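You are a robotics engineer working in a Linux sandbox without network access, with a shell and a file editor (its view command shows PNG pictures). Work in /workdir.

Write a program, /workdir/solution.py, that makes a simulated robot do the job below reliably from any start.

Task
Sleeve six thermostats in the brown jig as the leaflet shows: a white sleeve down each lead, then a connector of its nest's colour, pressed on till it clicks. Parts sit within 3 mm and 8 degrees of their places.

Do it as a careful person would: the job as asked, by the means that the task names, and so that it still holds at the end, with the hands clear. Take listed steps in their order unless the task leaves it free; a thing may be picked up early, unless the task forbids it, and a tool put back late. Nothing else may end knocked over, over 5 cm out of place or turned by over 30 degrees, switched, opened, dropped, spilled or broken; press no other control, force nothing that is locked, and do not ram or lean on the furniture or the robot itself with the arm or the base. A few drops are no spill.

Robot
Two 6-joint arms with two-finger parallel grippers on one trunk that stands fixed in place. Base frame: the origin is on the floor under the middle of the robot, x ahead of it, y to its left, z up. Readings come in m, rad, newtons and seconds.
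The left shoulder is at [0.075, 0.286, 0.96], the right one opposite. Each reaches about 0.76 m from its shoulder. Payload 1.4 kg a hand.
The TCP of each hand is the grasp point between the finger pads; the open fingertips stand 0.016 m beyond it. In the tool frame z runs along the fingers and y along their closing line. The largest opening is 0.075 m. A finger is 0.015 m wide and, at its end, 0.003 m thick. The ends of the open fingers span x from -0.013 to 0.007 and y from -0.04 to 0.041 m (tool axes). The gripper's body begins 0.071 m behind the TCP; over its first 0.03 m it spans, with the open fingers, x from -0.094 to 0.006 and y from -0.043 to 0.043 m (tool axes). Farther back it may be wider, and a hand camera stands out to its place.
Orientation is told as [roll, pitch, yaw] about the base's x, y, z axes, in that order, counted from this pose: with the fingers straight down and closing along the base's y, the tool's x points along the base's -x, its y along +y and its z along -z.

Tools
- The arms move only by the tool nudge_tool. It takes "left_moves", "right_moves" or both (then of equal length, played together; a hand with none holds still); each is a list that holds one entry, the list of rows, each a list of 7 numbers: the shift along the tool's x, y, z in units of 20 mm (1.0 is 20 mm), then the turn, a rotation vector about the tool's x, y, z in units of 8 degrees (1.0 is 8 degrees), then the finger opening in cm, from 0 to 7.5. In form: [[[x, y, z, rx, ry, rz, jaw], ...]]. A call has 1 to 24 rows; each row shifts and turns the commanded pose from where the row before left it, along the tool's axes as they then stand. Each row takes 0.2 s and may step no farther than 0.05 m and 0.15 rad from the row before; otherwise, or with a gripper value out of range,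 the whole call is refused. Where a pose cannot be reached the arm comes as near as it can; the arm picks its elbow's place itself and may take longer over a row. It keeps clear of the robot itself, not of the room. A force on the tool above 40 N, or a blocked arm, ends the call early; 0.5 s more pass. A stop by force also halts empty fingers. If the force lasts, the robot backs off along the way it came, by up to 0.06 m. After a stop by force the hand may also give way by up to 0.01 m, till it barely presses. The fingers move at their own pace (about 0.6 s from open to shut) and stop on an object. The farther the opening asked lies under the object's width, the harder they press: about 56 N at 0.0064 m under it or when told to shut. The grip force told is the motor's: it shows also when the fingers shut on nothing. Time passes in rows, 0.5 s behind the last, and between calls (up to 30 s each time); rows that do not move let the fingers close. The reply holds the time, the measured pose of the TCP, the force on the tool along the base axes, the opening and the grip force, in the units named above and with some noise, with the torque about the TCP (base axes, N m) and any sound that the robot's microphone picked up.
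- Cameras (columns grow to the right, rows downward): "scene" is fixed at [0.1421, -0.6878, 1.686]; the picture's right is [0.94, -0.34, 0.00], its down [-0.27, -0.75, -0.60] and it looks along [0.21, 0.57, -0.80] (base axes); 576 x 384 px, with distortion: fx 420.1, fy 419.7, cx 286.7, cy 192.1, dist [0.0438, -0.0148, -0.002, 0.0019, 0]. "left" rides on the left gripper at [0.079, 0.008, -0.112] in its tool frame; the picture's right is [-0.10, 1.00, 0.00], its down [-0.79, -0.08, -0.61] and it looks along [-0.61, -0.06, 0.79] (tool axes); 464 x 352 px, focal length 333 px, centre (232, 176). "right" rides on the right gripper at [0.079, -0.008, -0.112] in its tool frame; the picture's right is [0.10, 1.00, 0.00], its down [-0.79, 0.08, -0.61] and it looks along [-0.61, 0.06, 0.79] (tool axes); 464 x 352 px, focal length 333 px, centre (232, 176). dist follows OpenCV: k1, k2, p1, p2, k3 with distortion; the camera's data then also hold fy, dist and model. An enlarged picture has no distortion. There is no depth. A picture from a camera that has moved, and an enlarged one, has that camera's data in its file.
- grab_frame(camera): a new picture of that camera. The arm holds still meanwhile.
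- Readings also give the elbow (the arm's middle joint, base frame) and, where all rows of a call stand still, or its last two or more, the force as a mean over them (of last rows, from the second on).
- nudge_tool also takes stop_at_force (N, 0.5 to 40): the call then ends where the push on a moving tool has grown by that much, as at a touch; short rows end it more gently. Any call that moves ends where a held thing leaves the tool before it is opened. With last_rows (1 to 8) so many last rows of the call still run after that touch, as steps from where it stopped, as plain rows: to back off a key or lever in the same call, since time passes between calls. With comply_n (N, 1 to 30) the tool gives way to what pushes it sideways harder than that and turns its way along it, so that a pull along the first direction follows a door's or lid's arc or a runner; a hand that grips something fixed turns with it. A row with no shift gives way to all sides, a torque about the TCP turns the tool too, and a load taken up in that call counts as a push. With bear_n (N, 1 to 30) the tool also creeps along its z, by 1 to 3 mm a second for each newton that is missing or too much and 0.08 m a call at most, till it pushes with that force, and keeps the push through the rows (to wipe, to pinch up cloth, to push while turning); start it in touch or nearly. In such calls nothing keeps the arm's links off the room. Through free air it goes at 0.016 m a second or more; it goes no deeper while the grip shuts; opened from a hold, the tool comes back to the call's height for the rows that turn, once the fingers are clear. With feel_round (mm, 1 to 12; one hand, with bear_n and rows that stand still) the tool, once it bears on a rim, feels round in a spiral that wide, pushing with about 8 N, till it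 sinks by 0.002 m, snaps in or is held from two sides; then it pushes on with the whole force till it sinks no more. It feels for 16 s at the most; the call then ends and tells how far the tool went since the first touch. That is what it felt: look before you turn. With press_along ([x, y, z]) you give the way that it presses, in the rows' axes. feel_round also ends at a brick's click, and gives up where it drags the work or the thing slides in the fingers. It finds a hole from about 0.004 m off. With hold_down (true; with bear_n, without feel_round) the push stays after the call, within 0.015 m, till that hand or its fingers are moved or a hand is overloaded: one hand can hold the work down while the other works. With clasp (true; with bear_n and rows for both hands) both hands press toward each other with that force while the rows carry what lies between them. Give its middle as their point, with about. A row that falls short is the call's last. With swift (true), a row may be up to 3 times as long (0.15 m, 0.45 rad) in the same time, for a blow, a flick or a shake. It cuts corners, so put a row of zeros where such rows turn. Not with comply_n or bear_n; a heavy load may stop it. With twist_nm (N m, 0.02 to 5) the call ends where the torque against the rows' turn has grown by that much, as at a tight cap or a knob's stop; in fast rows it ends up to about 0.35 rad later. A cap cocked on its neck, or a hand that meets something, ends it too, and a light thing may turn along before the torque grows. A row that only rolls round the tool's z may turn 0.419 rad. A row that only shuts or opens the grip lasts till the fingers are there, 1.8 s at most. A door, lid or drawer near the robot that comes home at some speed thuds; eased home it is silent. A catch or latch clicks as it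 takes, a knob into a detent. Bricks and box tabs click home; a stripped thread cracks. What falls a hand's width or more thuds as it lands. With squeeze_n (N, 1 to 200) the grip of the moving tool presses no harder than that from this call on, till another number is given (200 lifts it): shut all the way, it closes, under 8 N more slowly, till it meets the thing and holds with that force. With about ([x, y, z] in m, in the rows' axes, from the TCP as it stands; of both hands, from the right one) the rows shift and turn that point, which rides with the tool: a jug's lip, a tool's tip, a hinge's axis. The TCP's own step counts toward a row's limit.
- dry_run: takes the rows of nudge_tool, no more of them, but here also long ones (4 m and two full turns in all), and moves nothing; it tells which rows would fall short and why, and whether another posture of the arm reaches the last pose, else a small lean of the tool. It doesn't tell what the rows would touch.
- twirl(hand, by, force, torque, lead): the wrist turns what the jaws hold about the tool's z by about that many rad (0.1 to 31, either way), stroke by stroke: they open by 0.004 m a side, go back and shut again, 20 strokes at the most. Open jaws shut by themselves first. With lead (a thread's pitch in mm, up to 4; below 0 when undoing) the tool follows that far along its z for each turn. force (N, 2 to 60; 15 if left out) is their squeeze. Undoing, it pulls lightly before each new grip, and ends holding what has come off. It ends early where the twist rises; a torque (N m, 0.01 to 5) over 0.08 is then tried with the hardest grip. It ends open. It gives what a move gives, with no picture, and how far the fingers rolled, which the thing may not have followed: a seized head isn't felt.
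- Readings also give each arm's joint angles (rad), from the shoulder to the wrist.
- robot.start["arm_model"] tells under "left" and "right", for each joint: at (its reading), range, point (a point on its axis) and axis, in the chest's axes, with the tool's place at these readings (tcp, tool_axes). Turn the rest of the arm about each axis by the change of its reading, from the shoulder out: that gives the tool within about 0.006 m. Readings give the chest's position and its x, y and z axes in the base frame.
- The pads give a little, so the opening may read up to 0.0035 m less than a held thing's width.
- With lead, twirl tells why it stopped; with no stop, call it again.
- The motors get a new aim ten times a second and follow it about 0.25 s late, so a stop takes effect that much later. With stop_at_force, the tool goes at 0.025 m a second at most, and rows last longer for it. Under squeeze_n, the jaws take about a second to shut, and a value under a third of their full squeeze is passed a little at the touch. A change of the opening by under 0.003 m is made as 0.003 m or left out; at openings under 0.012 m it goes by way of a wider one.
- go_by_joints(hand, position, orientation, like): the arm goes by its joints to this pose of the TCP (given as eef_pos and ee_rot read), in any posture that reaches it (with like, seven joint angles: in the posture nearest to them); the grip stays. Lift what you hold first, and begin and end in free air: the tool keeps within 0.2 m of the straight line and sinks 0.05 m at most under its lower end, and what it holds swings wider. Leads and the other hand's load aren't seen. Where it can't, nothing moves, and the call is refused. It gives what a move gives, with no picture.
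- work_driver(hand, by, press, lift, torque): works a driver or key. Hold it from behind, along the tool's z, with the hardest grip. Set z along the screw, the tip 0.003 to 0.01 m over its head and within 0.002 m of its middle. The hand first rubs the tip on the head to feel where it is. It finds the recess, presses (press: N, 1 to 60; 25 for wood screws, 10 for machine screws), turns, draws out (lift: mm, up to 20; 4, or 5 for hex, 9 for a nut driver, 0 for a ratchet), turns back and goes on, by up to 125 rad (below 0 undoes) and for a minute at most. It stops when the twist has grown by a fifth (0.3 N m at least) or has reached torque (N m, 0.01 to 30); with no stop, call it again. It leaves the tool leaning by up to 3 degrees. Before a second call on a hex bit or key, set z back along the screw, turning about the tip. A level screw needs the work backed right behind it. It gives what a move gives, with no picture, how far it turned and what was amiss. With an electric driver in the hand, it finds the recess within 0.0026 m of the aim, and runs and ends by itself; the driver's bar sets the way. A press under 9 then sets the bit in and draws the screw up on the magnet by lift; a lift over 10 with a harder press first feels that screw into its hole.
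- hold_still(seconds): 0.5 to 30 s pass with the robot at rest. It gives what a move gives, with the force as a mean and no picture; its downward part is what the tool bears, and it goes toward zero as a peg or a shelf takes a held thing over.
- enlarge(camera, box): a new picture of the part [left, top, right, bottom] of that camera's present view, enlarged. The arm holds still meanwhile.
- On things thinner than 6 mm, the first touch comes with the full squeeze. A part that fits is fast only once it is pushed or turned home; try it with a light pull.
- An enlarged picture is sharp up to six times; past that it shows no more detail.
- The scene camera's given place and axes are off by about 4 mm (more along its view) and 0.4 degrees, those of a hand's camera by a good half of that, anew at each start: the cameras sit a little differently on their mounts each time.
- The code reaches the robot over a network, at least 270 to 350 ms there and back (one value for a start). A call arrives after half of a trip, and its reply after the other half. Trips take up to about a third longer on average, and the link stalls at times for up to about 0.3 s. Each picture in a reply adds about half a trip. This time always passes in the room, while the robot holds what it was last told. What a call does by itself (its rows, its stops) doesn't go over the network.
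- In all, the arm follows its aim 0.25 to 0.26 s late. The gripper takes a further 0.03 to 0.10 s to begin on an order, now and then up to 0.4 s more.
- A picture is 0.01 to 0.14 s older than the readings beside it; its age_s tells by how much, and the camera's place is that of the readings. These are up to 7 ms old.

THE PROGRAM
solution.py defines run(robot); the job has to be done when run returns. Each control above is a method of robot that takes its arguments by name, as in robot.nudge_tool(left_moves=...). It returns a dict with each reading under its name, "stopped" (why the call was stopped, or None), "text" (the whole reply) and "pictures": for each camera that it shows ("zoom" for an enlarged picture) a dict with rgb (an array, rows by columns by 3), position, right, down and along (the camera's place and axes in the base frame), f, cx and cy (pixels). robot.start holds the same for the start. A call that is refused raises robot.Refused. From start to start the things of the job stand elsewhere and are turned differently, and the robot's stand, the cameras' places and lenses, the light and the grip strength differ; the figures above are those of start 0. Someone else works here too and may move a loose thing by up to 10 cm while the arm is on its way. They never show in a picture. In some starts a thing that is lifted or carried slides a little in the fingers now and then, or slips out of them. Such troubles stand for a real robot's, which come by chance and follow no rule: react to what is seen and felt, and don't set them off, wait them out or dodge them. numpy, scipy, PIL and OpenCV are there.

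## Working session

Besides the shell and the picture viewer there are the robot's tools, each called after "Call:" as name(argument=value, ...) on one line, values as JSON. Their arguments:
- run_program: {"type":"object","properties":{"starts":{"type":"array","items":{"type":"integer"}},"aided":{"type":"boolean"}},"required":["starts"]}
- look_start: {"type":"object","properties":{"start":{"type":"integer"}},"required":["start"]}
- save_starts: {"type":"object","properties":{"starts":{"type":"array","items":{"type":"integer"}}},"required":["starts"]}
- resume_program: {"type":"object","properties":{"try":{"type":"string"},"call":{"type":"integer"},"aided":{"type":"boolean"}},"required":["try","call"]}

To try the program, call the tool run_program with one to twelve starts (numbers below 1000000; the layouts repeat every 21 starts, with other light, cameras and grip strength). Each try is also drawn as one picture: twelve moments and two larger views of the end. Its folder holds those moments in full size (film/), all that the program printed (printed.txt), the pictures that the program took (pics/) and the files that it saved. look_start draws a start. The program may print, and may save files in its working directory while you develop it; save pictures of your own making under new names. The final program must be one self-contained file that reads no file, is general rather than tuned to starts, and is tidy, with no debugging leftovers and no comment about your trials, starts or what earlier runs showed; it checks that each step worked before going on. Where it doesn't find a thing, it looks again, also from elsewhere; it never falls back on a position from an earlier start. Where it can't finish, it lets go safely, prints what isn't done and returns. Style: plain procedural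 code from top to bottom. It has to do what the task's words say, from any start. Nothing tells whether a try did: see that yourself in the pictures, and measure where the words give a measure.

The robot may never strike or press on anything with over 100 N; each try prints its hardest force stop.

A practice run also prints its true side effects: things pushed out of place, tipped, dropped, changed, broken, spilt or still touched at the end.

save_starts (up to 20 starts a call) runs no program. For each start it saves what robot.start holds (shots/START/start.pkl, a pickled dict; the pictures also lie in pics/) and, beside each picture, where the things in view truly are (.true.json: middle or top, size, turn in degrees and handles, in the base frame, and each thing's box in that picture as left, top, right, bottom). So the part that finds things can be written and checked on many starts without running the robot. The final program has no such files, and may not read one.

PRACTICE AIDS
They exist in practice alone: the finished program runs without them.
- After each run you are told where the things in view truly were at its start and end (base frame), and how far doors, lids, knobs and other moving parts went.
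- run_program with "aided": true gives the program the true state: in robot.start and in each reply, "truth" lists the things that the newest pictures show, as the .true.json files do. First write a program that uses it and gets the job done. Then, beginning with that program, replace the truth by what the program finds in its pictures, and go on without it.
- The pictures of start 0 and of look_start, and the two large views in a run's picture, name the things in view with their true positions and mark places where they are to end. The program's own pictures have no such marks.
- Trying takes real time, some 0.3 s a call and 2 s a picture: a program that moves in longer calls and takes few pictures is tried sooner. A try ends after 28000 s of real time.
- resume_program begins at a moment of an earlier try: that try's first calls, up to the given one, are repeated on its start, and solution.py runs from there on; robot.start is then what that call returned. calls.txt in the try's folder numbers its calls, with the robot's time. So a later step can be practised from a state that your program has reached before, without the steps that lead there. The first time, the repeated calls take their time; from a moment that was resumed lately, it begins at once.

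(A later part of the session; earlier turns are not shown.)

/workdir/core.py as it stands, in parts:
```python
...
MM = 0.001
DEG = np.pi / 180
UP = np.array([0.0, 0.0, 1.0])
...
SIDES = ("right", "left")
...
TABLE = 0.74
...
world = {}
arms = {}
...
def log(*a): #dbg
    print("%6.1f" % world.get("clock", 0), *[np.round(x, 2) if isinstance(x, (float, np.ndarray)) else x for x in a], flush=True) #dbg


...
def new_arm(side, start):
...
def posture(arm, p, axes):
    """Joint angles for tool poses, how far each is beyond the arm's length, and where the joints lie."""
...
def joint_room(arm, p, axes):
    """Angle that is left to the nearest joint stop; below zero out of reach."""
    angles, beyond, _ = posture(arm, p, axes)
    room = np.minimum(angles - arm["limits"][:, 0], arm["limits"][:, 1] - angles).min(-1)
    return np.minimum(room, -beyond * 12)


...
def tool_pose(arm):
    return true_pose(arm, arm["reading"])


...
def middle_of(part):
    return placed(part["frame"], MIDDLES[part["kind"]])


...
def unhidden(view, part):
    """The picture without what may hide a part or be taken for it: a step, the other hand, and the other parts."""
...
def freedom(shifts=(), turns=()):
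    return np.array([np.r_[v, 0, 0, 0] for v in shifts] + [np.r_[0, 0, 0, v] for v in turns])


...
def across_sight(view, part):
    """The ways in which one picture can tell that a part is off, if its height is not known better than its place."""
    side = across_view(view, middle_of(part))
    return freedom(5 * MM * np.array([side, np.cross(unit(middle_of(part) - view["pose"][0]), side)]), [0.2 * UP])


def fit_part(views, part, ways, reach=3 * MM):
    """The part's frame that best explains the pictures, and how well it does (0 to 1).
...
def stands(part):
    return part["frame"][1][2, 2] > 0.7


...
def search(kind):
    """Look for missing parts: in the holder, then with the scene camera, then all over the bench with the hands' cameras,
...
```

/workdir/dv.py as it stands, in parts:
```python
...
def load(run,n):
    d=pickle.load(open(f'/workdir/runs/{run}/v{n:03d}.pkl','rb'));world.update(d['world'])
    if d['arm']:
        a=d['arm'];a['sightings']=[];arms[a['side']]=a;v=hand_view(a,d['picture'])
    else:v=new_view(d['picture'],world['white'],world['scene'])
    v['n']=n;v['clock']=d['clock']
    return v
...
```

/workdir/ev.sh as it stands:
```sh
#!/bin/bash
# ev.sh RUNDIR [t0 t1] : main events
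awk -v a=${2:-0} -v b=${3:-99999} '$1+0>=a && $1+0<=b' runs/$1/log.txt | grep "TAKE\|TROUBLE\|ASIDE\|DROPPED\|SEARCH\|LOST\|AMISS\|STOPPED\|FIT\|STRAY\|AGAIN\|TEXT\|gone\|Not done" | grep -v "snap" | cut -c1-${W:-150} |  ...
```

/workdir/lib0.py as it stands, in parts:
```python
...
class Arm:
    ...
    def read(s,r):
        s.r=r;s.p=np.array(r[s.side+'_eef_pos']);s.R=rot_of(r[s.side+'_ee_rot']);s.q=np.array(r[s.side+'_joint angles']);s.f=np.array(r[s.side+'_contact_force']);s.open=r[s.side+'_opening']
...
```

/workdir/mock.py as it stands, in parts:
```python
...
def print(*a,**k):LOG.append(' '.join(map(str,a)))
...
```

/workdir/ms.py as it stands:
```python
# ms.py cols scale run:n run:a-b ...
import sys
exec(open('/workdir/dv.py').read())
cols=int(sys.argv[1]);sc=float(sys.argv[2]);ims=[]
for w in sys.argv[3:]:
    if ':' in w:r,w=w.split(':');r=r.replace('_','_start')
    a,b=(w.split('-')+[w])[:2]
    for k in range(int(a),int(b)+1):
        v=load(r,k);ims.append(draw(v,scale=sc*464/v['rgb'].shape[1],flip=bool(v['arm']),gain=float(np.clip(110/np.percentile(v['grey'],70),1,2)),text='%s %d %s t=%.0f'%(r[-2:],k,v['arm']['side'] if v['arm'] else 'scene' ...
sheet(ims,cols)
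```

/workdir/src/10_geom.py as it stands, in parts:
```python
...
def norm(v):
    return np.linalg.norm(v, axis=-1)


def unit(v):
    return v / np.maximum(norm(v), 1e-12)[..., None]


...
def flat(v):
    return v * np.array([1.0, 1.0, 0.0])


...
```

```bash
cd /workdir; N=70 W=170 ./ev.sh 038_start1014 380 800
```

```text
 436.2 gone thermostat yellow [ 216.74 -706.68  767.  ]
 436.2 TROUBLE: a thermostat is no longer where it was
 446.2 TAKE thermostat yellow right cost 0.67 pitch 40.0 grip [ 0.  0. 32.] 22.4
 466.3 ASIDE thermostat [ 588.61 -324.88  740.  ]
 498.6 TAKE thermostat yellow right cost 1.08 pitch 17.5 grip [ 0.  0. 32.] 22.4
 498.6    TEXT nudge_tool ['right hand out of reach, approached as far as the arm can: row 13 (row 13: joint 4 at its end (1 is at the shoulder); short by 0.01 m and 0.14
 505.9    TEXT nudge_tool ['right hand out of reach, approached as far as the arm can: row 1 (row 1: joint 4 at its end (1 is at the shoulder); short by 0.005 m and 0.052
 507.0    TEXT nudge_tool ["right hand out of reach, approached as far as the arm can: row 1 (row 1: the arm can't take that pose from this posture; short by 0.007 m and 
 508.0    TEXT nudge_tool ["right hand out of reach, approached as far as the arm can: row 1 (row 1: the arm can't take that pose from this posture; short by 0.008 m and 
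 509.0 TROUBLE: the right arm did not get to its goal
 515.7 TAKE thermostat yellow right cost 1.62 pitch 17.5 grip [ 0.  0. 32.] 22.4
 546.4    TEXT nudge_tool ['stopped in row 2 (right hand): the force on the tool passed its limit at 47 N (the readings are from after the stop); the commanded pose is no
 548.1 STOPPED right stopped in row 2 (right hand): the force on the tool passed its limit at 47 N (the readings are from after the stop); the commanded pose is now the m
 548.1 TROUBLE: the right hand met something
 555.2 TROUBLE: a thermostat does not show where it should
 560.9 TROUBLE: a thermostat does not show where it should
 573.6 TAKE thermostat yellow right cost 1.31 pitch 10.0 grip [ 0.  0. 32.] 22.4
 592.3 FIT thermostat 2 0.97 9.88
 659.5 TAKE thermostat yellow right cost 5.11 pitch 47.5 grip [ 0.  0. 45.] 22.4
 666.2    TEXT nudge_tool ['right hand out of reach, approached as far as the arm can: row 3 (row 3: the arm is stretched; short by 0.009 m and 0.017 rad)']
 667.6    TEXT nudge_tool ['right hand out of reach, approached as far as the arm can: row 1 (row 1: the arm is stretched; short by 0.011 m and 0.017 rad)']
 668.6    TEXT nudge_tool ['right hand out of reach, approached as far as the arm can: row 2 (row 2: the arm is stretched; short by 0.006 m and 0.017 rad)']
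 669.9    TEXT nudge_tool ['right hand out of reach, approached as far as the arm can: row 2 (row 2: the arm is stretched; short by 0.007 m and 0.017 rad)']
 671.1 TROUBLE: the right arm did not get to its goal
 671.1    TEXT nudge_tool ['right hand out of reach, approached as far as the arm can: row 2 (row 2: the arm is stretched; short by 0.019 m and 0.0 rad)']
 675.4    TEXT nudge_tool ["right hand out of reach, approached as far as the arm can: row 1 (row 1: the arm can't take that pose from this posture; short by 0.004 m and 
 683.0 TAKE thermostat yellow right cost 1.44 pitch 55.0 grip [ 0.  0. 45.] 22.4
 695.0 TROUBLE: the thermostat lies otherwise than was thought
 703.7    TEXT nudge_tool ['right hand out of reach, approached as far as the arm can: row 23 (row 23: joint 4 at its end (1 is at the shoulder); short by 0.006 m and 0.0
 710.3    TEXT nudge_tool ['right hand out of reach, approached as far as the arm can: row 2 (row 2: joint 4 at its end (1 is at the shoulder); short by 0.007 m and 0.017
 712.7    TEXT nudge_tool ['right hand out of reach, approached as far as the arm can: row 1 (row 1: joint 4 at its end (1 is at the shoulder); short by 0.004 m and 0.017
 716.0 TAKE thermostat yellow right cost 0.08 pitch 25.0 grip [ 0.  0. 32.] 22.4
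 739.9 FIT thermostat 3 0.0 25.03
 739.9    TEXT nudge_tool ['right hand out of reach, approached as far as the arm can: row 6 (row 6: joint 4 at its end (1 is at the shoulder); short by 0.01 m and 0.0 ra
```

```bash
cd /workdir; for d in runs/038_* runs/036_*; do echo $d $(grep -c "out of reach" $d/log.txt) $(grep -o "joint [0-9] at its end\|arm is stretched\|can't take that pose" $d/log.txt | sort | uniq -c | tr '\n' ' '); done; cat > t27.py <<'E'
exec(open('/workdir/dv.py').read())
import glob
for d in sorted(glob.glob('runs/038_*')):
    s=pickle.load(open(d+'/start.pkl','rb'))
    m=s['arm_model']['right'];a=new_arm('right',s)
    print(d[-4:],np.round(m['range'],2)[[0,1,3,4,5,6]].ravel(),np.round(a['limits'][1:4].ravel()/DEG,1),np.round(a['links'],4),np.round(a['base'],4))
E
python3 t27.py; awk '$1+0>=495 && $1+0<=560' runs/038_start1014/log.txt | cut -c1-330
```

```text
runs/038_start1011 0
runs/038_start1012 0
runs/038_start1013 0
runs/038_start1014 54 16 arm is stretched 21 can't take that pose 17 joint 4 at its end
runs/038_start1015 1 1 joint 4 at its end
runs/038_start1016 0
runs/038_start1017 0
runs/038_start1018 0
runs/038_start1019 9
runs/038_start1020 0
runs/038_start1021 0
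runs/038_start1024 2 2 arm is stretched
runs/036_start1001 0
runs/036_start1002 0
runs/036_start1003 0
runs/036_start1004 6
runs/036_start1005 2 2 arm is stretched
runs/036_start1006 24 16 can't take that pose 8 joint 4 at its end
runs/036_start1007 2 2 can't take that pose
runs/036_start1008 0
runs/036_start1009 0
runs/036_start1010 3 2 can't take that pose 1 joint 4 at its end
1011 [-2.58  3.02 -1.54  2.06  0.03  3.05 -1.54  1.54  0.03  3.11 -2.06  2.06] [-88.  118.  -11.8 161.2 -74.3 101.7] [0.02 0.26 0.25 0.07] [ 0.06 -0.3   0.96]
1012 [-2.58  3.02 -1.54  2.06  0.03  3.05 -1.54  1.54  0.03  3.11 -2.06  2.06] [-88.  118.  -11.7 161.3 -74.3 101.7] [0.02 0.26 0.25 0.07] [ 0.06 -0.3   0.96]
1013 [-2.58  3.02 -1.54  2.06  0.03  3.05 -1.54  1.54  0.03  3.11 -2.06  2.06] [-88.  118.  -11.8 161.2 -74.2 101.8] [0.02 0.26 0.25 0.07] [ 0.06 -0.3   0.96]
1014 [-2.58  3.02 -1.54  2.06  0.03  3.05 -1.54  1.54  0.03  3.11 -2.06  2.06] [-88.  118.  -11.8 161.2 -74.3 101.7] [0.02 0.26 0.25 0.07] [ 0.06 -0.3   0.96]
1015 [-2.58  3.02 -1.54  2.06  0.03  3.05 -1.54  1.54  0.03  3.11 -2.06  2.06] [-88.  118.  -11.8 161.2 -74.3 101.7] [0.02 0.26 0.25 0.07] [ 0.06 -0.3   0.96]
1016 [-2.58  3.02 -1.54  2.06  0.03  3.05 -1.54  1.54  0.03  3.11 -2.06  2.06] [-88.  118.  -11.8 161.2 -74.2 101.8] [0.02 0.26 0.25 0.07] [ 0.06 -0.3   0.96]
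1017 [-2.58  3.02 -1.54  2.06  0.03  3.05 -1.54  1.54  0.03  3.11 -2.06  2.06] [-88.  118.  -11.8 161.2 -74.2 101.8] [0.02 0.26 0.25 0.07] [ 0.06 -0.3   0.96]
1018 [-2.58  3.02 -1.54  2.06  0.03  3.05 -1.54  1.54  0.03  3.11 -2.06  2.06] [-88.  118.  -11.8 161.2 -74.2 101.8] [0.02 0.26 0.25 0.07] [ 0.06 -0.3   0.96]
1019 [-2.58  3.02 -1.54  2.06  0.03  3.05 -1.54  1.54  0.03  3.11 -2.06  2.06] [-88.  118.  -11.7 161.3 -74.2 101.8] [0.02 0.26 0.25 0.07] [ 0.06 -0.3   0.96]
1020 [-2.58  3.02 -1.54  2.06  0.03  3.05 -1.54  1.54  0.03  3.11 -2.06  2.06] [-88.  118.  -11.8 161.2 -74.2 101.8] [0.02 0.26 0.25 0.07] [ 0.06 -0.3   0.96]
1021 [-2.58  3.02 -1.54  2.06  0.03  3.05 -1.54  1.54  0.03  3.11 -2.06  2.06] [-88.  118.  -11.8 161.2 -74.2 101.8] [0.02 0.26 0.25 0.07] [ 0.06 -0.3   0.96]
1024 [-2.58  3.02 -1.54  2.06  0.03  3.05 -1.54  1.54  0.03  3.11 -2.06  2.06] [-88.  118.  -11.8 161.2 -74.3 101.7] [0.02 0.26 0.25 0.07] [ 0.06 -0.3   0.96]
 498.6   either [85] thermostat [0.91 0.82] [0.91 0.82]
 498.6 examined thermostat yellow [ 584.74 -313.44  747.  ] 4.39 1.0 0.91
 498.6 TAKE thermostat yellow right cost 1.08 pitch 17.5 grip [ 0.  0. 32.] 22.4
 498.6    TEXT nudge_tool ['right hand out of reach, approached as far as the arm can: row 13 (row 13: joint 4 at its end (1 is at the shoulder); short by 0.01 m and 0.14 rad)']
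 505.9    TEXT nudge_tool ['right hand out of reach, approached as far as the arm can: row 1 (row 1: joint 4 at its end (1 is at the shoulder); short by 0.005 m and 0.052 rad)']
 507.0    TEXT nudge_tool ["right hand out of reach, approached as far as the arm can: row 1 (row 1: the arm can't take that pose from this posture; short by 0.007 m and 0.052 rad)"]
 508.0    TEXT nudge_tool ["right hand out of reach, approached as far as the arm can: row 1 (row 1: the arm can't take that pose from this posture; short by 0.008 m and 0.07 rad)"]
 509.0 off goal right [16.56  6.94  2.35] [  2.94  -2.27 -11.64]
 509.0 TROUBLE: the right arm did not get to its goal
 515.7   either [87] thermostat [0.93 0.82] [0.93 0.82]
 515.7 examined thermostat yellow [ 586.94 -317.73  747.  ] 3.43 1.0 0.93
 515.7 TAKE thermostat yellow right cost 1.62 pitch 17.5 grip [ 0.  0. 32.] 22.4
 532.0 off goal right [-0.22 -0.51 -4.53] [-0.09 -0.29 -0.06]
 532.0   either [88] thermostat [0.88 0.74] [0.88 0.74]
 532.0   line up 88 [-7.11  7.7  -1.49] 0.88
 537.4   either [89] thermostat [0.84 0.74] [0.84 0.74]
 537.4   line up 89 [-2.36 -3.82 -4.14] 0.84
 543.1   either [90] thermostat [0.89 0.76] [0.89 0.76]
 543.1   line up 90 [-6.13  3.23 -3.27] 0.89
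 546.4    TEXT nudge_tool ['stopped in row 2 (right hand): the force on the tool passed its limit at 47 N (the readings are from after the stop); the commanded pose is now the measured one']
 548.1 STOPPED right stopped in row 2 (right hand): the force on the tool passed its limit at 47 N (the readings are from after the stop); the commanded pose is now the measured one [-10.1   1.3   5.5]
 548.1 TROUBLE: the right hand met something
 555.2 TROUBLE: a thermostat does not show where it should
```

```bash
cd /workdir; cat > t27.py <<'E'
exec(open('/workdir/dv.py').read())
import glob
for d in sorted(glob.glob('runs/038_*'))+['runs/036_start1006']:
    w,a=pickle.load(open(d+'/end.pkl','rb'))
    for s in SIDES:
        e=a[s]['errors'];print(d[-4:],s[0],np.round(e[:10]/DEG,1),np.round(e[10:13]/MM,1),np.round(e[13:]/DEG,2))
run='038_start1014'
w,a=pickle.load(open(f'runs/{run}/end.pkl','rb'));arms.update(a)
for n in (85,86,87,88,89,90,91):
    v=load(run,n);A=v['arm']
    if A:
        print(n,v['clock'],A['side'],posture(A,*A['reading'])[0]/DEG,posture(A,*tool_pose(A))[0]/DEG,joint_room(A,*A['reading']),joint_room(A,*tool_pose(A)),(tool_pose(A)[0]-A['reading'][0])/MM)
E
python3 t27.py
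```

```text
1011 r [ 0.3 -0.   0.2  1.4 -0.9 -0.8  0.2 -0.   1.8  1.3] [ 7.7 -8.  -1.1] [-0.29 -0.93]
1011 l [-0.3 -0.2 -0.3  0.2  0.8 -1.9  0.7  0.6  1.4  3. ] [ 5.2 -7.6  2.1] [-0.01 -0.38]
1012 r [-0.4 -0.5  0.3  1.8 -0.1  1.1  0.5  1.1  1.   2.5] [ 4.3  3.6 -0.3] [-0.17 -0.53]
1012 l [-0.3 -0.3 -0.8  1.7  0.3  1.5  0.5  0.5  1.1  2.6] [ 0.5  4.1 -1.6] [ 0.12 -0.15]
1013 r [-0.1 -1.1 -0.1 -0.8 -0.2  0.7  1.   0.7  1.   2.7] [-4.6  9.6 -0.3] [-0.04 -0.38]
1013 l [-0.1 -0.4 -0.5  0.9  1.5  2.4  0.5  1.   0.9  1.1] [ 0.6  6.8 -0.8] [ 0.2  -0.42]
1014 r [-0.5 -1.  -0.9 -3.7  0.5 -1.1  0.9 -0.4  1.5  2.3] [-24.7  -7.9  -4.5] [ 0.28 -0.71]
1014 l [-0.2 -0.2 -0.5 -0.6  0.2  0.9  0.9  0.6  1.2  1.8] [-1.9 -6.3  0.4] [ 0.04 -0.41]
1015 r [-0.1 -0.3  0.   1.1 -0.1 -0.4  0.5  0.6  1.3  3.2] [ 3.5 -4.9  2.1] [ 0.03 -0.31]
1015 l [-0.1 -0.7 -1.4 -4.6 -0.2  2.7  1.6  0.6  0.6  4.2] [-20.7  -3.4  -0.8] [-0.05 -0.26]
1016 r [-0.1 -0.9  0.2  1.5  1.1 -4.6  0.8  0.8  0.8  2.3] [ 8.2 -3.  -0.2] [ 0.   -0.16]
1016 l [ 0.1  0.6 -0.5  2.4  0.4 -2.2  0.5 -0.8  2.5  2.5] [5.1 0.  0.3] [ 0.12 -0.34]
1017 r [ 0.5 -0.9 -0.6  1.6 -2.   1.7  1.   0.2  0.8  2.8] [-3.7  3.4 -5. ] [-0.08 -0.66]
1017 l [-0.1 -1.   0.4  1.2  0.6  1.   0.9  0.6  1.1  2.9] [1.3 1.4 0. ] [ 0.15 -0.36]
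1018 r [ 0.3 -0.6  0.2  1.3 -0.1 -1.4  0.6  0.4  1.   2. ] [11.1 -1.2 -1.6] [-0.06 -0.61]
1018 l [ 0.9 -0.1 -0.6 -0.4 -1.4  0.2  0.6  0.8  1.5  3. ] [-0.6  0.9  1.6] [ 0.19 -0.51]
1019 r [ 0.5  0.3  0.5  0.6 -1.2 -2.1  0.6  0.1  1.3  2.3] [ 5.2 -9.1  1.3] [ 0.27 -1.12]
1019 l [ 0.   0.  -0.5  0.1  0.4  3.1  0.8  0.4  1.1  1.3] [  0.5 -11.4  -0.5] [ 0.14 -0.73]
1020 r [-0.2 -0.9 -0.3 -1.7 -0.4  0.4  0.7  0.3  1.3  2.3] [-4.2  2.2 -2.8] [-0.04 -0.37]
1020 l [-0.6  0.1  0.   0.9  0.9  0.9  0.4  0.4  0.9  1.9] [12.2  2.3  2.6] [-0.13 -0.21]
1021 r [-0.9 -0.5 -0.1  2.4  1.7  1.   0.5  0.6  0.9  1.5] [ 9.5 -0.7 -0.3] [ 0.07 -0.32]
1021 l [-0.6 -0.5 -0.3  2.5  2.   0.5  0.6  0.8  1.2  1.1] [10.7  0.8 -2.8] [ 0.43 -0.57]
1024 r [-0.2 -0.9 -0.6 -0.8  0.2  2.8  0.7  0.7  1.  -0.1] [-5.5 -5.8 -1.1] [ 0.11 -0.26]
1024 l [ 1.1 -0.8 -0.3  1.7 -2.6  0.7  0.6  0.8  1.3  1.9] [ 3.4 -2.6 -3.9] [ 0.19 -0.44]
1006 r [ 0.2 -0.6  0.1 -0.2 -0.8  0.3  0.5  0.3  1.   1.3] [ 4.   4.3 -1.2] [-0.08 -0.42]
1006 l [ 0.4 -0.7 -1.  -2.6 -0.6 -2.6  0.7  0.8  1.2  1.5] [-11.6   8.4  -0.3] [-0.13 -0.14]
85 498.6 right [  1.88  51.78  40.58  94.04  -4.83 -87.3 ] [  0.53  44.35  52.47  83.33  -4.05 -89.39] 0.1345788179280496 0.3215100386340879 [ 1.68 -8.47  3.43]
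86 515.7 right [ -3.11  45.43  51.27  88.46   3.37 102.92] [ -4.71  38.95  61.05  79.05   4.09 100.55] 0.23187506325218887 0.3044575775080627 [  0.18 -10.14   6.44]
87 515.7 right [ -3.11  45.43  51.27  88.46   3.37 102.92] [ -4.62  38.97  61.07  79.19   4.06 100.65] 0.23187506325218887 0.302731827200899 [-0.51 -9.44  6.19]
88 532.0 right [ -0.92  74.3   19.47  77.02   8.55 -29.25] [ -2.37  63.89  38.97  62.53   9.36 -31.19] 0.08913324091021657 0.3545036392580505 [  0.67 -12.31   6.43]
89 537.4 right [  0.27  70.    29.66  69.21  10.49 -28.76] [ -1.23  61.41  45.44  56.67  11.29 -30.67] 0.20625437906900834 0.4804327269751296 [  0.09 -12.61   7.28]
90 543.1 right [ -0.68  69.63  31.38  68.44   7.87 -28.69] [ -2.06  61.3   46.67  56.1    8.69 -30.63] 0.23071736236613605 0.5064333482334415 [ -0.11 -11.39   7.05]
91 555.2 right [-0.74 19.27 91.82 48.75 -0.52  0.33] [-2.65 13.58 98.12 42.74  0.66 -1.89] 0.9250059353541726 1.0299183640619323 [ -3.94 -10.96   9.89]
```

```bash
cd /workdir; python3 ms.py 3 1 038_1014:85-93
```

```text
(no output)
```

View /workdir/pics/a.png

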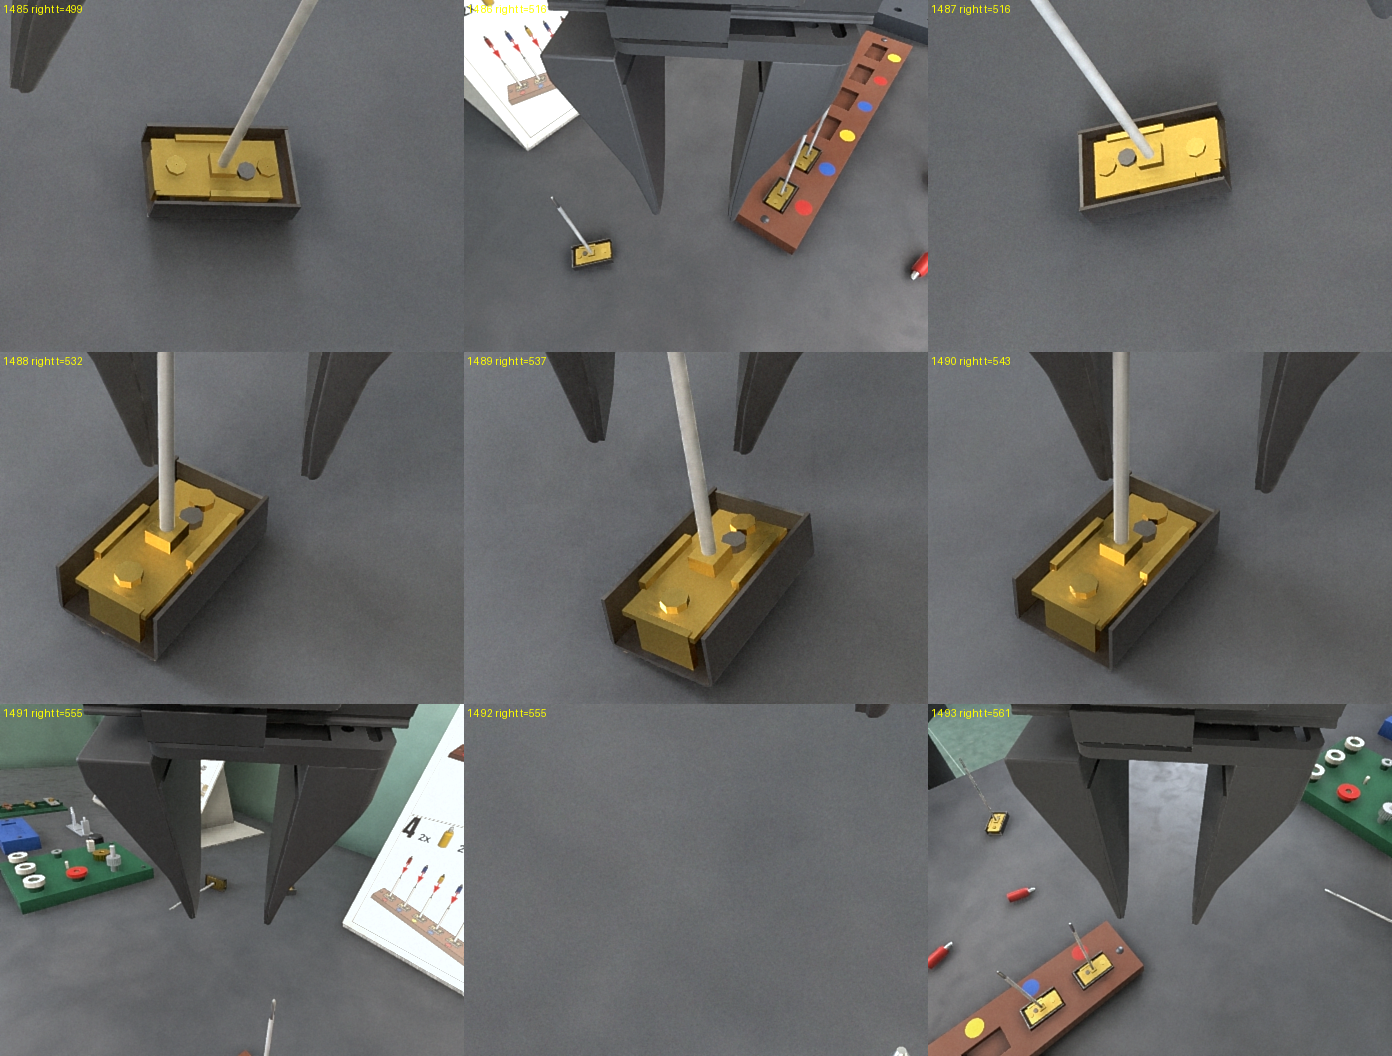

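```bash
cd /workdir; sed -n 1,237p src/60_parts.py
```

```text
# ---------------------------------------------------------------- the parts in pictures

def block(x, y, z):
    return np.array([(a, b, c) for a in x for b in y for c in z]) * MM


def spindle(profile, x=0, y=0):
    """Points round a turned shape, given as pairs of height and radius in mm."""
    return np.vstack([edge_ring((x, y, z), radius, 16)[:, 0] for z, radius in profile]) * MM


# A thermostat's frame lies amid its foot, x toward the grey screw. A connector's or a sleeve's lies in its lower
# end, z along it. Shapes are convex solids in drawing order: points, whether they have the part's colour, and
# for those that can hide the rest, the side from which they do.
LEAD_TOP, LEAD_RADIUS = 94 * MM, 1.2 * MM
SLEEVE_LENGTH, SLEEVE_RADIUS = 66 * MM, 2.5 * MM
CONNECTOR_LENGTH, CONNECTOR_RADIUS = 26 * MM, 4.5 * MM
SLEEVE_FOOT, CONNECTOR_DEPTH = 9 * MM, 12 * MM
SHAPES = dict(
    thermostat=[(block((-13, 13), (-6.5, 6.5), (5.5, 7)), 1, None),
                (block((-8, 4), (6.3, 7.6), (5, 8)), 1, None),
                (block((-2, 10), (-7.6, -6.3), (5, 8)), 1, None),
                (block((-14, -13), (-4.7, 4.7), (2, 7)), 1, None),
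                (spindle([(7, 2), (8.5, 2)], 6, -1), 0, None),
                (spindle([(10, 1.2), (94, 1.2)]), 0, None),
                (block((-15, 15), (8.3, 9), (0, 9)), 0, (0, 1, 0)),
                (block((-15, 15), (-9, -8.3), (0, 9)), 0, (0, -1, 0)),
                (block((14.3, 15), (-9, 9), (0, 9)), 0, (1, 0, 0))],
    connector=[(spindle([(0, 4.5), (17, 4.5), (20, 3.5)]), 1, None),
               (spindle([(20, 2), (24.5, 2), (26, 1.1)]), 0, (0, 0, 1))])
BALL = spindle([(-1, 0), (-0.7, 0.7), (0, 1), (0.7, 0.7), (1, 0)]) / MM
WIDTHS = dict(thermostat=2 * LEAD_RADIUS, sleeve=2 * SLEEVE_RADIUS, connector=2 * CONNECTOR_RADIUS)
MIDDLES = dict(thermostat=7 * MM * UP, connector=10 * MM * UP, sleeve=33 * MM * UP)


def middle_of(part):
    return placed(part["frame"], MIDDLES[part["kind"]])


def moved_frame(frame, x, about):
    spin = turn(x[3:])
    return about + x[:3] + spin @ (frame[0] - about), spin @ frame[1]


def hull_distance(pixels, spots):
    """How far spots lie outside the convex hull of pixels."""
    hull = pixels[cv2.convexHull(pixels.astype(np.float32), returnPoints=False)[:, 0]]
    along = np.roll(hull, -1, 0) - hull
    real = norm(along) > 1e-3
    normals = unit(along[real]) @ np.array([[0.0, -1.0], [1.0, 0.0]])
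    return (spots @ normals.T - dot(hull[real], normals)).max(-1, initial=-1e3)


def paint(patch, kind, frame):
    image = np.zeros(patch["image"].shape)
    eye = local(frame, patch["pose"][0])
    for points, coloured, side in SHAPES[kind]:
        if side is None or dot(eye - points[0], np.array(side)) > 0:
            cover = np.clip(0.5 - hull_distance(project(patch, placed(frame, points)), patch["spots"]), 0, 1)
            image += cover * (coloured - image)
    return image


def colour_strength(view, colour):
    warm, cold = view["warm"], view["cold"]
    return {"red": warm + cold - 0.15, "blue": cold - warm, "yellow": -cold - 1.2 * warm}[colour]


def off_dots(view, colour):
    """Weights that leave out the fingers, and the jig's dots of this colour."""
    weights = view["free"].copy()
    for middle, name in zip(DOTS, world["colours"]):
        if name == colour:
            blank_out(weights, view, placed(world["jig"], edge_ring(middle, 8.5 * MM, 20)[:, 0]))
    return weights


def off_steps(view, point):
    """Weights that leave out the fingers, and the top of the jig or the holder if a point lies low behind it."""
    weights = view["free"].copy()
    nearer = point + np.outer((10, 20, 30), MM * unit(flat(view["pose"][0] - point)))
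    for frame, low, high in world["supports"]:
        if point[2] < frame[0][2] - 3 * MM and np.any(support_under(nearer) == frame[0][2]):
            x, y = (np.clip(local(frame, point)[i] / MM + np.array([-40, 40]), low[i] / MM - 1, high[i] / MM + 1) for i in (0, 1))
            blank_out(weights, view, placed(frame, block(x, y, (0,))))
    return weights


def unhidden(view, part):
    """The picture without what may hide a part or be taken for it: a step, the other hand, and the other parts."""
    free, eye = off_steps(view, middle_of(part)), view["pose"][0]
    for arm in arms.values():
        if arm is not view["arm"]:
            for outline in finger_outlines(arm["opening"]):
                blank_out(free, view, placed(tool_pose(arm), outline))
    for other in world["parts"]:
        if other is not part and not other.get("held"):
            for a, b, radius in rods_of(other):
                if other.get("colour") == part.get("colour") or norm(b - eye) < norm(middle_of(part) - eye):
                    blank_out(free, view, np.vstack([end + (radius + 0.7 * MM) * BALL for end in (a, b)]))
    return dict(view, free=free)


def cut_patch(view, part, margin, detail=2600):
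    """The part's surroundings in a picture, scaled down, as the share that each pixel has of the part's colour."""
    corners = project(view, placed(part["frame"], SHAPES[part["kind"]][0][0]))
    scale = pixels_per_metre(view, middle_of(part))
    shrink = max(1, int(round(scale / detail)))
    low = np.clip(corners.min(0) - margin * scale, 0, None).astype(int)
    high = np.minimum(corners.max(0) + margin * scale, view["rgb"].shape[1::-1]).astype(int)
    size = (high - low) // shrink
    if size.min() < 6:
        return None

    def shrunk(image):
        image = image[low[1]:low[1] + size[1] * shrink, low[0]:low[0] + size[0] * shrink]
        return image.reshape(size[1], shrink, size[0], shrink).mean((1, 3))

    weights = off_dots(view, part["colour"])
    if part.get("held"):
        behind = np.ones_like(weights)
        blank_out(behind, view, placed(part["frame"], 1.1 * SHAPES[part["kind"]][0][0]))
        weights = np.maximum(weights, view["free"] * (1 - behind))
    weights = shrunk(weights)
    strength = colour_strength(view, part["colour"])
    inside = shrunk(strength)[(shrunk(view[part["colour"]]) > 0.5) & (weights > 0.5)]
    if len(inside) < 8:
        return None
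    level = np.median(inside)
    return dict(pose=view["pose"], f=view["f"] / shrink, centre=(view["centre"] - low + 0.5) / shrink - 0.5,
                image=shrunk(ramp(strength, 0.25 * level, 0.6 * level)), weights=weights, level=level,
                strength=shrunk(strength), scale=scale / shrink, spots=np.moveaxis(np.indices(size[::-1])[::-1], 0, -1).astype(float))


def freedom(shifts=(), turns=()):
    return np.array([np.r_[v, 0, 0, 0] for v in shifts] + [np.r_[0, 0, 0, v] for v in turns])


ON_LEVEL = freedom(5 * MM * np.eye(3)[:2], [0.2 * UP])


def across_sight(view, part):
    """The ways in which one picture can tell that a part is off, if its height is not known better than its place."""
    side = across_view(view, middle_of(part))
    return freedom(5 * MM * np.array([side, np.cross(unit(middle_of(part) - view["pose"][0]), side)]), [0.2 * UP])


def fit_part(views, part, ways, reach=3 * MM):
    """The part's frame that best explains the pictures, and how well it does (0 to 1).

    ways holds the shifts and turns by which it may be off.
    """
    patches = [cut_patch(view, part, reach + 4 * MM) for view in views]
    if any(patch is None for patch in patches):
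        return part["frame"], 0.0
    x, about = np.zeros(len(ways)), middle_of(part)

    def painted(y):
        return [paint(patch, part["kind"], moved_frame(part["frame"], y @ ways, about)) for patch in patches]

    def misfit(y):
        return np.concatenate([(band * cv2.GaussianBlur((image - patch["image"]) * patch["weights"], (0, 0),
                                                        max(blur * patch["scale"], 0.6))).ravel()
                               for image, patch, band in zip(painted(y), patches, bands)])

    for blur in np.geomspace(reach / 1.5, 0.25 * MM, 6):
        bands = [ramp(cv2.GaussianBlur(image, (0, 0), max((blur + 0.5 * MM) * patch["scale"], 1)), 0, 0.05)
                 for image, patch in zip(painted(x), patches)]
        for _ in range(2):
            miss, slopes = jacobian(misfit, x, 2e-3)
            x -= np.linalg.solve(slopes.T @ slopes + 0.5 * np.eye(len(x)), slopes.T @ miss + 0.5 * x).clip(-1, 1)
    shares = [np.sum(np.minimum(image, patch["image"]) * patch["weights"])
              / max(np.sum(np.maximum(image, patch["image"] * band) * patch["weights"]), 0.4 * image.sum(), 1)
              for image, patch, band in zip(painted(x), patches, bands)]
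    return moved_frame(part["frame"], x @ ways, about), min(shares)


def across_view(view, point, direction=UP):
    """The direction square to both the line of sight and a rod."""
    return unit(np.cross(direction, point - view["pose"][0]))


def find_rod(view, a, b, radius, reach, slant):
    """How far a rod lies beside the line from a to b at both ends, and how clearly its two sides show (0 to 1)."""
    side, pitch = across_view(view, a, b - a), 0.05 * MM
    offsets = np.arange(-int((reach + radius + MM) / pitch), int((reach + radius + MM) / pitch) + 1) * pitch
    stations = np.linspace(0, 1, 60)
    pixels = project(view, a + stations[:, None, None] * (b - a) + offsets[:, None] * side)
    blur = max(0.1 * MM, 0.7 / pixels_per_metre(view, a)) / pitch
    strip = np.log(sample(view["rgb"], pixels) + 15)
    slope = norm(ndimage.gaussian_filter(strip, (1.2, blur, 0), order=(0, 1, 0))) * blur
    visible = ndimage.minimum_filter((sample(view["free"], pixels) > 0.99) & in_picture(view, pixels), (5, int(6 * blur)))
    edge = slope / (slope + 0.03) * visible
    half = int(round(radius / pitch))
    pair = np.sqrt(np.roll(edge, half, 1) * np.roll(edge, -half, 1))
    usable = (np.roll(visible, half, 1) & np.roll(visible, -half, 1))[:, len(offsets) // 2]
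    if usable.sum() < 8:
        return 0.0, 0.0, 0.0
    middle = stations[usable].mean()
    leans = np.arange(-int(slant / (2 * pitch)), int(slant / (2 * pitch)) + 1) * 2 * pitch
    places = np.flatnonzero(abs(offsets) <= reach)
    columns = places + np.round(np.multiply.outer(leans, stations[usable] - middle) / pitch).astype(int)[..., None]
    score = np.take_along_axis(pair[usable][None], columns.clip(0, len(offsets) - 1), 2).mean(1)
    weights = ramp(score, score.max() - 0.02, score.max())
    weights *= abs(places - places[score.max(0).argmax()]) < 0.5 * MM / pitch
    lean, place = weights.sum(1) @ leans / weights.sum(), weights.sum(0) @ offsets[places] / weights.sum()
    return place - middle * lean, place + (1 - middle) * lean, score.max()


def find_end(view, frame, radius, length, reach):
    """How far the lower end of a round part lies beside and above where it is thought to be, and how clearly it shows."""
    foot, axis = frame[0], frame[1][:, 2]
    side = across_view(view, foot, axis)
    near = np.cross(axis, side) * np.sign(np.cross(axis, side) @ (view["pose"][0] - foot))
    underside = (view["pose"][0] - foot) @ axis < -0.1 * norm(view["pose"][0] - foot)
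    angles = np.linspace(-1.3, 1.3, 16)[:, None, None] + np.array([0, 0.01])[:, None]
    arcs = [foot + radius * (np.sin(angles) * side + way * np.cos(angles) * near) for way in ((1, -1) if underside else (1,))]
    flanks = [edge_line(foot + way * radius * side, foot + way * radius * side + reaching * axis, 10)
              for reaching in (length, -4 * MM) for way in (-1, 1)]
    weights = np.r_[np.full(16 * len(arcs), 0.5 / 16 / len(arcs)), np.full(20, 0.5 / 20), np.full(20, -0.15 / 20)]
    pixels = project(view, np.vstack(arcs + flanks))
    along = unit(pixels[:, 1] - pixels[:, 0])
    steps = project(view, foot + MM * np.array([side, axis])) - project(view, foot)
    beside, above = (np.arange(-r, r + 1e-9, 0.15 * MM) for r in reach)
    shifts = grid(beside, above)[..., :2] / MM @ steps
    blur = max(0.8, 0.12 * MM * pixels_per_metre(view, foot))
    image = np.log(view["rgb"] + 15)
    slopes = [ndimage.gaussian_filter(image, (blur, blur, 0), order=order) * blur for order in ((0, 1, 0), (1, 0, 0))]
    score = 0
    for pixel, way, weight in zip(pixels[:, 0], along, weights):
        slope = norm(sample(slopes[0], pixel + shifts) * way[1] - sample(slopes[1], pixel + shifts) * way[0])
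        score = score + weight * slope / (slope + 0.04)
    i, j = np.unravel_index(score.argmax(), score.shape)
    peak = ramp(score, score.max() - 0.04, score.max()) * (norm(grid(beside - beside[i], above - above[j])) < 0.5 * MM)
    return peak.sum(1) @ beside / peak.sum(), peak.sum(0) @ above / peak.sum(), score.max()
```

```bash
cd /workdir; cat > t28.py <<'E'
exec(open('/workdir/dv.py').read())
import glob,re,sys
for d in sorted(glob.glob('runs/038_*'))[int(sys.argv[1])::2]:
    run=d[5:];w,a=pickle.load(open(d+'/end.pkl','rb'));arms.update(a)
    out=[]
    for l in open(d+'/log.txt'):
        m=re.search(r'line up (\d+)',l)
        if not m:continue
        v=load(run,int(m[1]));A=v['arm']
        part=min((p for p in world['parts'] if 'nest' not in p),key=lambda p:norm(flat(middle_of(p)-tool_pose(A)[0])))
        if part['kind']!='thermostat' or not stands(part):continue
        u=unhidden(v,part)
        f1,q1=fit_part([u],part,across_sight(v,part),5*MM)
        f2,q2=fit_part([u],dict(part,frame=f1),freedom(5*MM*np.eye(3),[0.2*UP]),2*MM)
        s=unit(middle_of(part)-v['pose'][0])
        out.append('%s%s z %.1f>%.1f d%.1f q%.2f>%.2f'%(m[1],A['side'][0],(f1[0][2]-TABLE)/MM,(f2[0][2]-TABLE)/MM,(f2[0]-f1[0])@s/MM,q1,q2))
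    print(run[-4:],' | '.join(out),flush=True)
E
python3 t28.py 0 > /tmp/a0 & python3 t28.py 1 > /tmp/a1; wait; cat /tmp/a0 /tmp/a1
```

```text
1012 37l z -0.0>-0.4 d0.6 q0.91>0.91 | 49r z 0.8>1.3 d-0.8 q0.92>0.92 | 61l z 0.4>1.3 d-1.5 q0.89>0.90 | 73l z 0.4>-2.9 d3.9 q0.91>0.91 | 85l z 0.1>2.5 d-4.8 q0.86>0.88 | 97l z -0.0>2.0 d-3.2 q0.90>0.91 | 104r z 2.0>-5.1 d13.6 q0.46>0.45
1014 55r z 1.4>1.3 d0.3 q0.86>0.86 | 67r z 0.9>1.6 d-1.3 q0.89>0.89 | 82r z 3.2>9.2 d-14.9 q0.74>0.89 | 88r z -1.5>4.9 d-8.9 q0.88>0.91 | 89r z -5.6>-3.7 d-2.6 q0.84>0.83 | 90r z -8.9>-5.4 d-4.9 q0.89>0.92 | 97r z 1.2>1.5 d-0.5 q0.86>0.86 | 113r z 9.1>21.3 d-49.6 q0.65>0.80 | 116r z 5.1>6.4 d-2.1 q0.89>0.91 | 117r z 5.1>5.4 d-0.6 q0.90>0.91 | 137r z 7.9>10.3 d-12.7 q0.64>0.68 | 138r z 9.0>12.2 d-14.6 q0.64>0.74 | 139r z 7.8>10.8 d-12.1 q0.64>0.74 | 143r z 1.6>5.2 d-5.9 q0.87>0.87 | 144r z 1.1>5.2 d-6.6 q0.86>0.93 | 175r z 10.6>25.7 d-51.6 q0.77>0.85 | 182r z 0.0>0.0 d0.0 q0.00>0.00 | 190r z 0.0>0.0 d0.0 q0.00>0.00Traceback (most recent call last):
  File "/workdir/t28.py", line 10, in <module>
    part=min((p for p in world['parts'] if 'nest' not in p),key=lambda p:norm(flat(middle_of(p)-tool_pose(A)[0])))
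ValueError: min() iterable argument is empty
Traceback (most recent call last):
  File "/workdir/t28.py", line 10, in <module>
    part=min((p for p in world['parts'] if 'nest' not in p),key=lambda p:norm(flat(middle_of(p)-tool_pose(A)[0])))
ValueError: min() iterable argument is empty
```

```bash
cd /workdir; sed -i "s/    part=min((p for p in world\['parts'\] if 'nest' not in p)/    part=min((p for p in world['parts'])/; s/^        part=min((p for p in world\['parts'\] if 'nest' not in p)/        part=min((p for p in world['parts'])/; s/runs\/038_\*/runs\/03[68]_*/" t28.py; python3 t28.py 0 > /tmp/a0 & python3 t28.py 1 > /tmp/a1; wait; cat /tmp/a0 /tmp/a1 | sed 's/ z / /g; s/ q0/ /g; s/>0\./>./g' | grep -v "^1014" | cut -c1-330
```

```text
1001 65r 0.1>-0.8 d1.5 .93>.93 | 77l -0.2>.3 d-0.8 .89>.89 | 89l 2.3>1.0 d2.1 .92>.93 | 101r -0.7>1.1 d-4.3 .83>.85 | 115r 0.9>.7 d0.3 .85>.85 | 129l 0.6>4.4 d-9.0 .81>.85 | 135r 0.4>.1 d0.4 .84>.84 | 141r 0.0>.0 d-0.0 .83>.83 | 147r 0.4>-0.3 d1.1 .84>.84 | 148r 1.4>1.4 d-0.2 .83>.83 | 162l -0.2>-0.9 d1.1 .92>.92 | 168r 0.0>.4 d
1003 57l 1.9>2.9 d-1.8 .89>.89 | 69l 0.8>-0.5 d1.9 .92>.92 | 79r 1.2>.3 d1.6 .90>.90 | 91l 0.0>1.1 d-2.0 .89>.91 | 103l 0.6>1.2 d-0.9 .90>.90 | 117l -0.3>.7 d-1.5 .91>.92 | 123r 1.9>2.2 d-0.5 .90>.90
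1005 47l 2.0>.5 d2.5 .90>.91 | 57l 1.1>-0.9 d3.3 .89>.90 | 69l 1.0>-0.3 d2.2 .88>.88 | 81l 1.6>3.4 d-2.7 .88>.88 | 95r 0.9>1.9 d-1.8 .91>.92 | 109l 0.6>.5 d0.3 .89>.89
1007 52l 2.7>6.0 d-7.8 .85>.89 | 64l 1.4>1.1 d0.6 .93>.93 | 78l -0.4>.1 d-0.8 .92>.92 | 94r 1.3>-0.3 d2.5 .92>.91 | 106l 0.4>.5 d-0.2 .91>.91 | 118l 1.2>.7 d1.0 .89>.89
1009 49r 1.5>3.7 d-3.1 .90>.90 | 61l 2.1>1.0 d1.8 .89>.89 | 77l 1.4>4.1 d-6.5 .87>.90 | 89l -1.3>-1.4 d0.2 .91>.91 | 99l 0.8>2.4 d-4.0 .85>.86 | 113l 0.0>.0 d0.0 .00>.00 | 119r 0.8>2.2 d-2.5 .62>.62
1011 45l 1.8>1.9 d-0.2 .91>.91 | 57l 1.6>3.1 d-2.5 .90>.91 | 69l -0.1>-1.5 d2.2 .91>.91 | 79l 0.4>-1.6 d3.3 .90>.92 | 89l 1.4>3.2 d-3.0 .90>.89 | 99l 2.7>3.2 d-0.7 .88>.88
1013 70l 1.5>3.1 d-2.6 .90>.90 | 82l 0.7>1.7 d-1.6 .90>.90 | 92r 0.4>2.3 d-4.9 .79>.80 | 104l 0.6>-1.0 d2.7 .91>.92 | 118l 0.1>-0.0 d0.2 .91>.91 | 124r 0.1>-0.8 d1.3 .90>.89 | 138l -0.7>.8 d-4.2 .84>.85 | 144r -0.4>-0.1 d-0.3 .91>.91 | 145r 0.2>.4 d-0.2 .91>.91
1015 65r 0.9>2.0 d-1.8 .88>.88 | 77r 1.1>.9 d0.3 .85>.85 | 89r 1.3>.2 d1.8 .88>.88 | 99r 0.8>.5 d0.5 .91>.90 | 111r 1.0>3.1 d-3.6 .88>.91 | 125r 7.9>19.3 d-34.6 .53>.33 | 132r 2.3>6.0 d-13.3 .73>.77 | 136r 0.6>-4.4 d5.1 .90>.91
1017 75l -0.2>.1 d-0.4 .91>.91 | 87l 1.8>1.9 d-0.2 .91>.90 | 97l 0.2>.2 d0.1 .92>.92
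1019 122r 1.2>2.7 d-2.4 .90>.90 | 132r 0.0>.5 d-0.7 .87>.87 | 133r 0.4>.9 d-0.8 .86>.86 | 145r 2.6>2.2 d0.6 .92>.92 | 157r 2.0>3.6 d-2.1 .91>.92 | 167r 1.0>1.8 d-1.2 .85>.85 | 179r 0.6>2.0 d-1.8 .90>.90
1021 69l 0.7>2.0 d-2.0 .92>.92 | 79r -0.5>-1.8 d2.5 .90>.90 | 91l -0.4>-6.6 d6.5 .89>.92 | 103r 1.3>.1 d2.0 .90>.90 | 117r 1.4>2.6 d-2.0 .84>.84 | 131l -0.3>1.2 d-5.0 .77>.81 | 137r -0.1>.9 d-1.6 .89>.90
1002 60r 1.4>1.4 d0.1 .87>.87 | 72r 1.1>-0.2 d2.0 .93>.93 | 73r 1.5>.4 d1.7 .92>.92 | 83r 1.8>.8 d1.3 .93>.93 | 95r 0.9>1.2 d-0.6 .82>.82 | 96r 1.8>2.8 d-1.9 .82>.83 | 106r 1.5>5.2 d-9.4 .77>.84 | 107r 2.5>6.2 d-9.4 .76>.84 | 135r 1.3>-6.4 d11.5 .76>.79 | 149r 2.2>2.8 d-0.7 .92>.92
1004 50r 1.5>-0.3 d3.0 .92>.93 | 60r -0.5>1.2 d-3.2 .85>.86 | 84r -0.5>.2 d-1.4 .82>.82 | 96r 1.0>2.8 d-2.8 .90>.91 | 106r 1.7>1.0 d1.0 .86>.86 | 118r -0.2>1.2 d-3.5 .82>.84 | 140r 0.1>1.7 d-2.6 .90>.92
1006 58l 0.5>-2.4 d4.6 .90>.92 | 72l 1.4>.6 d1.2 .90>.90 | 82l 0.9>.1 d1.3 .92>.92 | 96l 0.9>-0.6 d2.4 .92>.93 | 110l 1.3>1.0 d0.4 .90>.90 | 126l -0.9>.9 d-3.9 .89>.91 | 132r -0.3>1.2 d-3.0 .86>.88
1008 45r -0.8>-0.8 d-0.0 .92>.91 | 63l 0.2>.7 d-0.8 .92>.93 | 64l 0.6>1.5 d-1.4 .92>.93 | 78l -0.2>1.8 d-3.1 .90>.91 | 92r 0.8>3.1 d-3.7 .89>.91 | 93r 1.1>4.5 d-5.6 .87>.90 | 105l -0.1>1.0 d-2.6 .83>.84 | 121r 1.5>2.7 d-1.6 .91>.92
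1010 37l 1.3>1.0 d0.5 .91>.91 | 51r 0.8>.6 d0.4 .93>.93 | 63l -0.1>-0.6 d0.9 .92>.92 | 64l 0.6>.5 d0.0 .92>.92 | 74l -0.0>1.3 d-2.1 .91>.92 | 84l 1.9>3.2 d-1.9 .92>.92 | 96l 2.1>2.9 d-1.4 .91>.91
1012 37l -0.0>-0.4 d0.6 .91>.91 | 49r 0.8>1.3 d-0.8 .92>.92 | 61l 0.4>1.3 d-1.5 .89>.90 | 73l 0.4>-2.9 d3.9 .91>.91 | 85l 0.1>2.5 d-4.8 .86>.88 | 97l -0.0>2.0 d-3.2 .90>.91 | 104r 2.0>-5.1 d13.6 .46>.45
1016 51r 0.4>-0.0 d0.6 .92>.92 | 61r -0.2>1.9 d-5.7 .83>.87 | 75r 0.1>-0.3 d0.6 .92>.92 | 87r 0.0>.0 d0.0 .00>.00 | 90r 1.1>1.8 d-1.2 .91>.92 | 102r 0.5>-3.7 d4.3 .92>.93 | 117l 0.0>.0 d0.0 .00>.00 | 122r 0.8>1.4 d-1.0 .89>.89
1018 58l 0.4>1.3 d-1.3 .90>.90 | 70l 2.3>1.3 d1.6 .90>.90 | 80l 0.8>-0.3 d2.0 .89>.89 | 94l -0.0>-0.8 d1.9 .91>.91 | 95l 1.2>.5 d1.5 .91>.91 | 99l 1.7>.7 d1.6 .91>.91 | 109l 1.1>1.0 d0.1 .89>.90 | 123l 0.8>2.8 d-3.0 .89>.89
1020 67l 2.2>2.5 d-0.5 .91>.91 | 81l -0.6>-1.3 d1.4 .92>.92 | 85l 0.7>-0.6 d1.7 .91>.91 | 95l 0.7>1.6 d-1.5 .89>.89 | 113l 1.9>5.0 d-8.1 .78>.81 | 117l 2.3>4.1 d-3.1 .88>.90 | 125l 0.3>-0.5 d1.2 .93>.93 | 139l 0.5>2.2 d-3.6 .86>.89
1024 57l 1.7>3.5 d-3.5 .88>.88 | 69l 1.2>-0.6 d2.5 .91>.91 | 79r 2.1>1.3 d1.3 .90>.90 | 97l 0.9>1.7 d-1.4 .90>.91 | 113r 2.6>6.4 d-10.4 .78>.82 | 127l -0.6>.1 d-1.0 .92>.92 | 133r 1.4>4.3 d-5.7 .84>.89
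```

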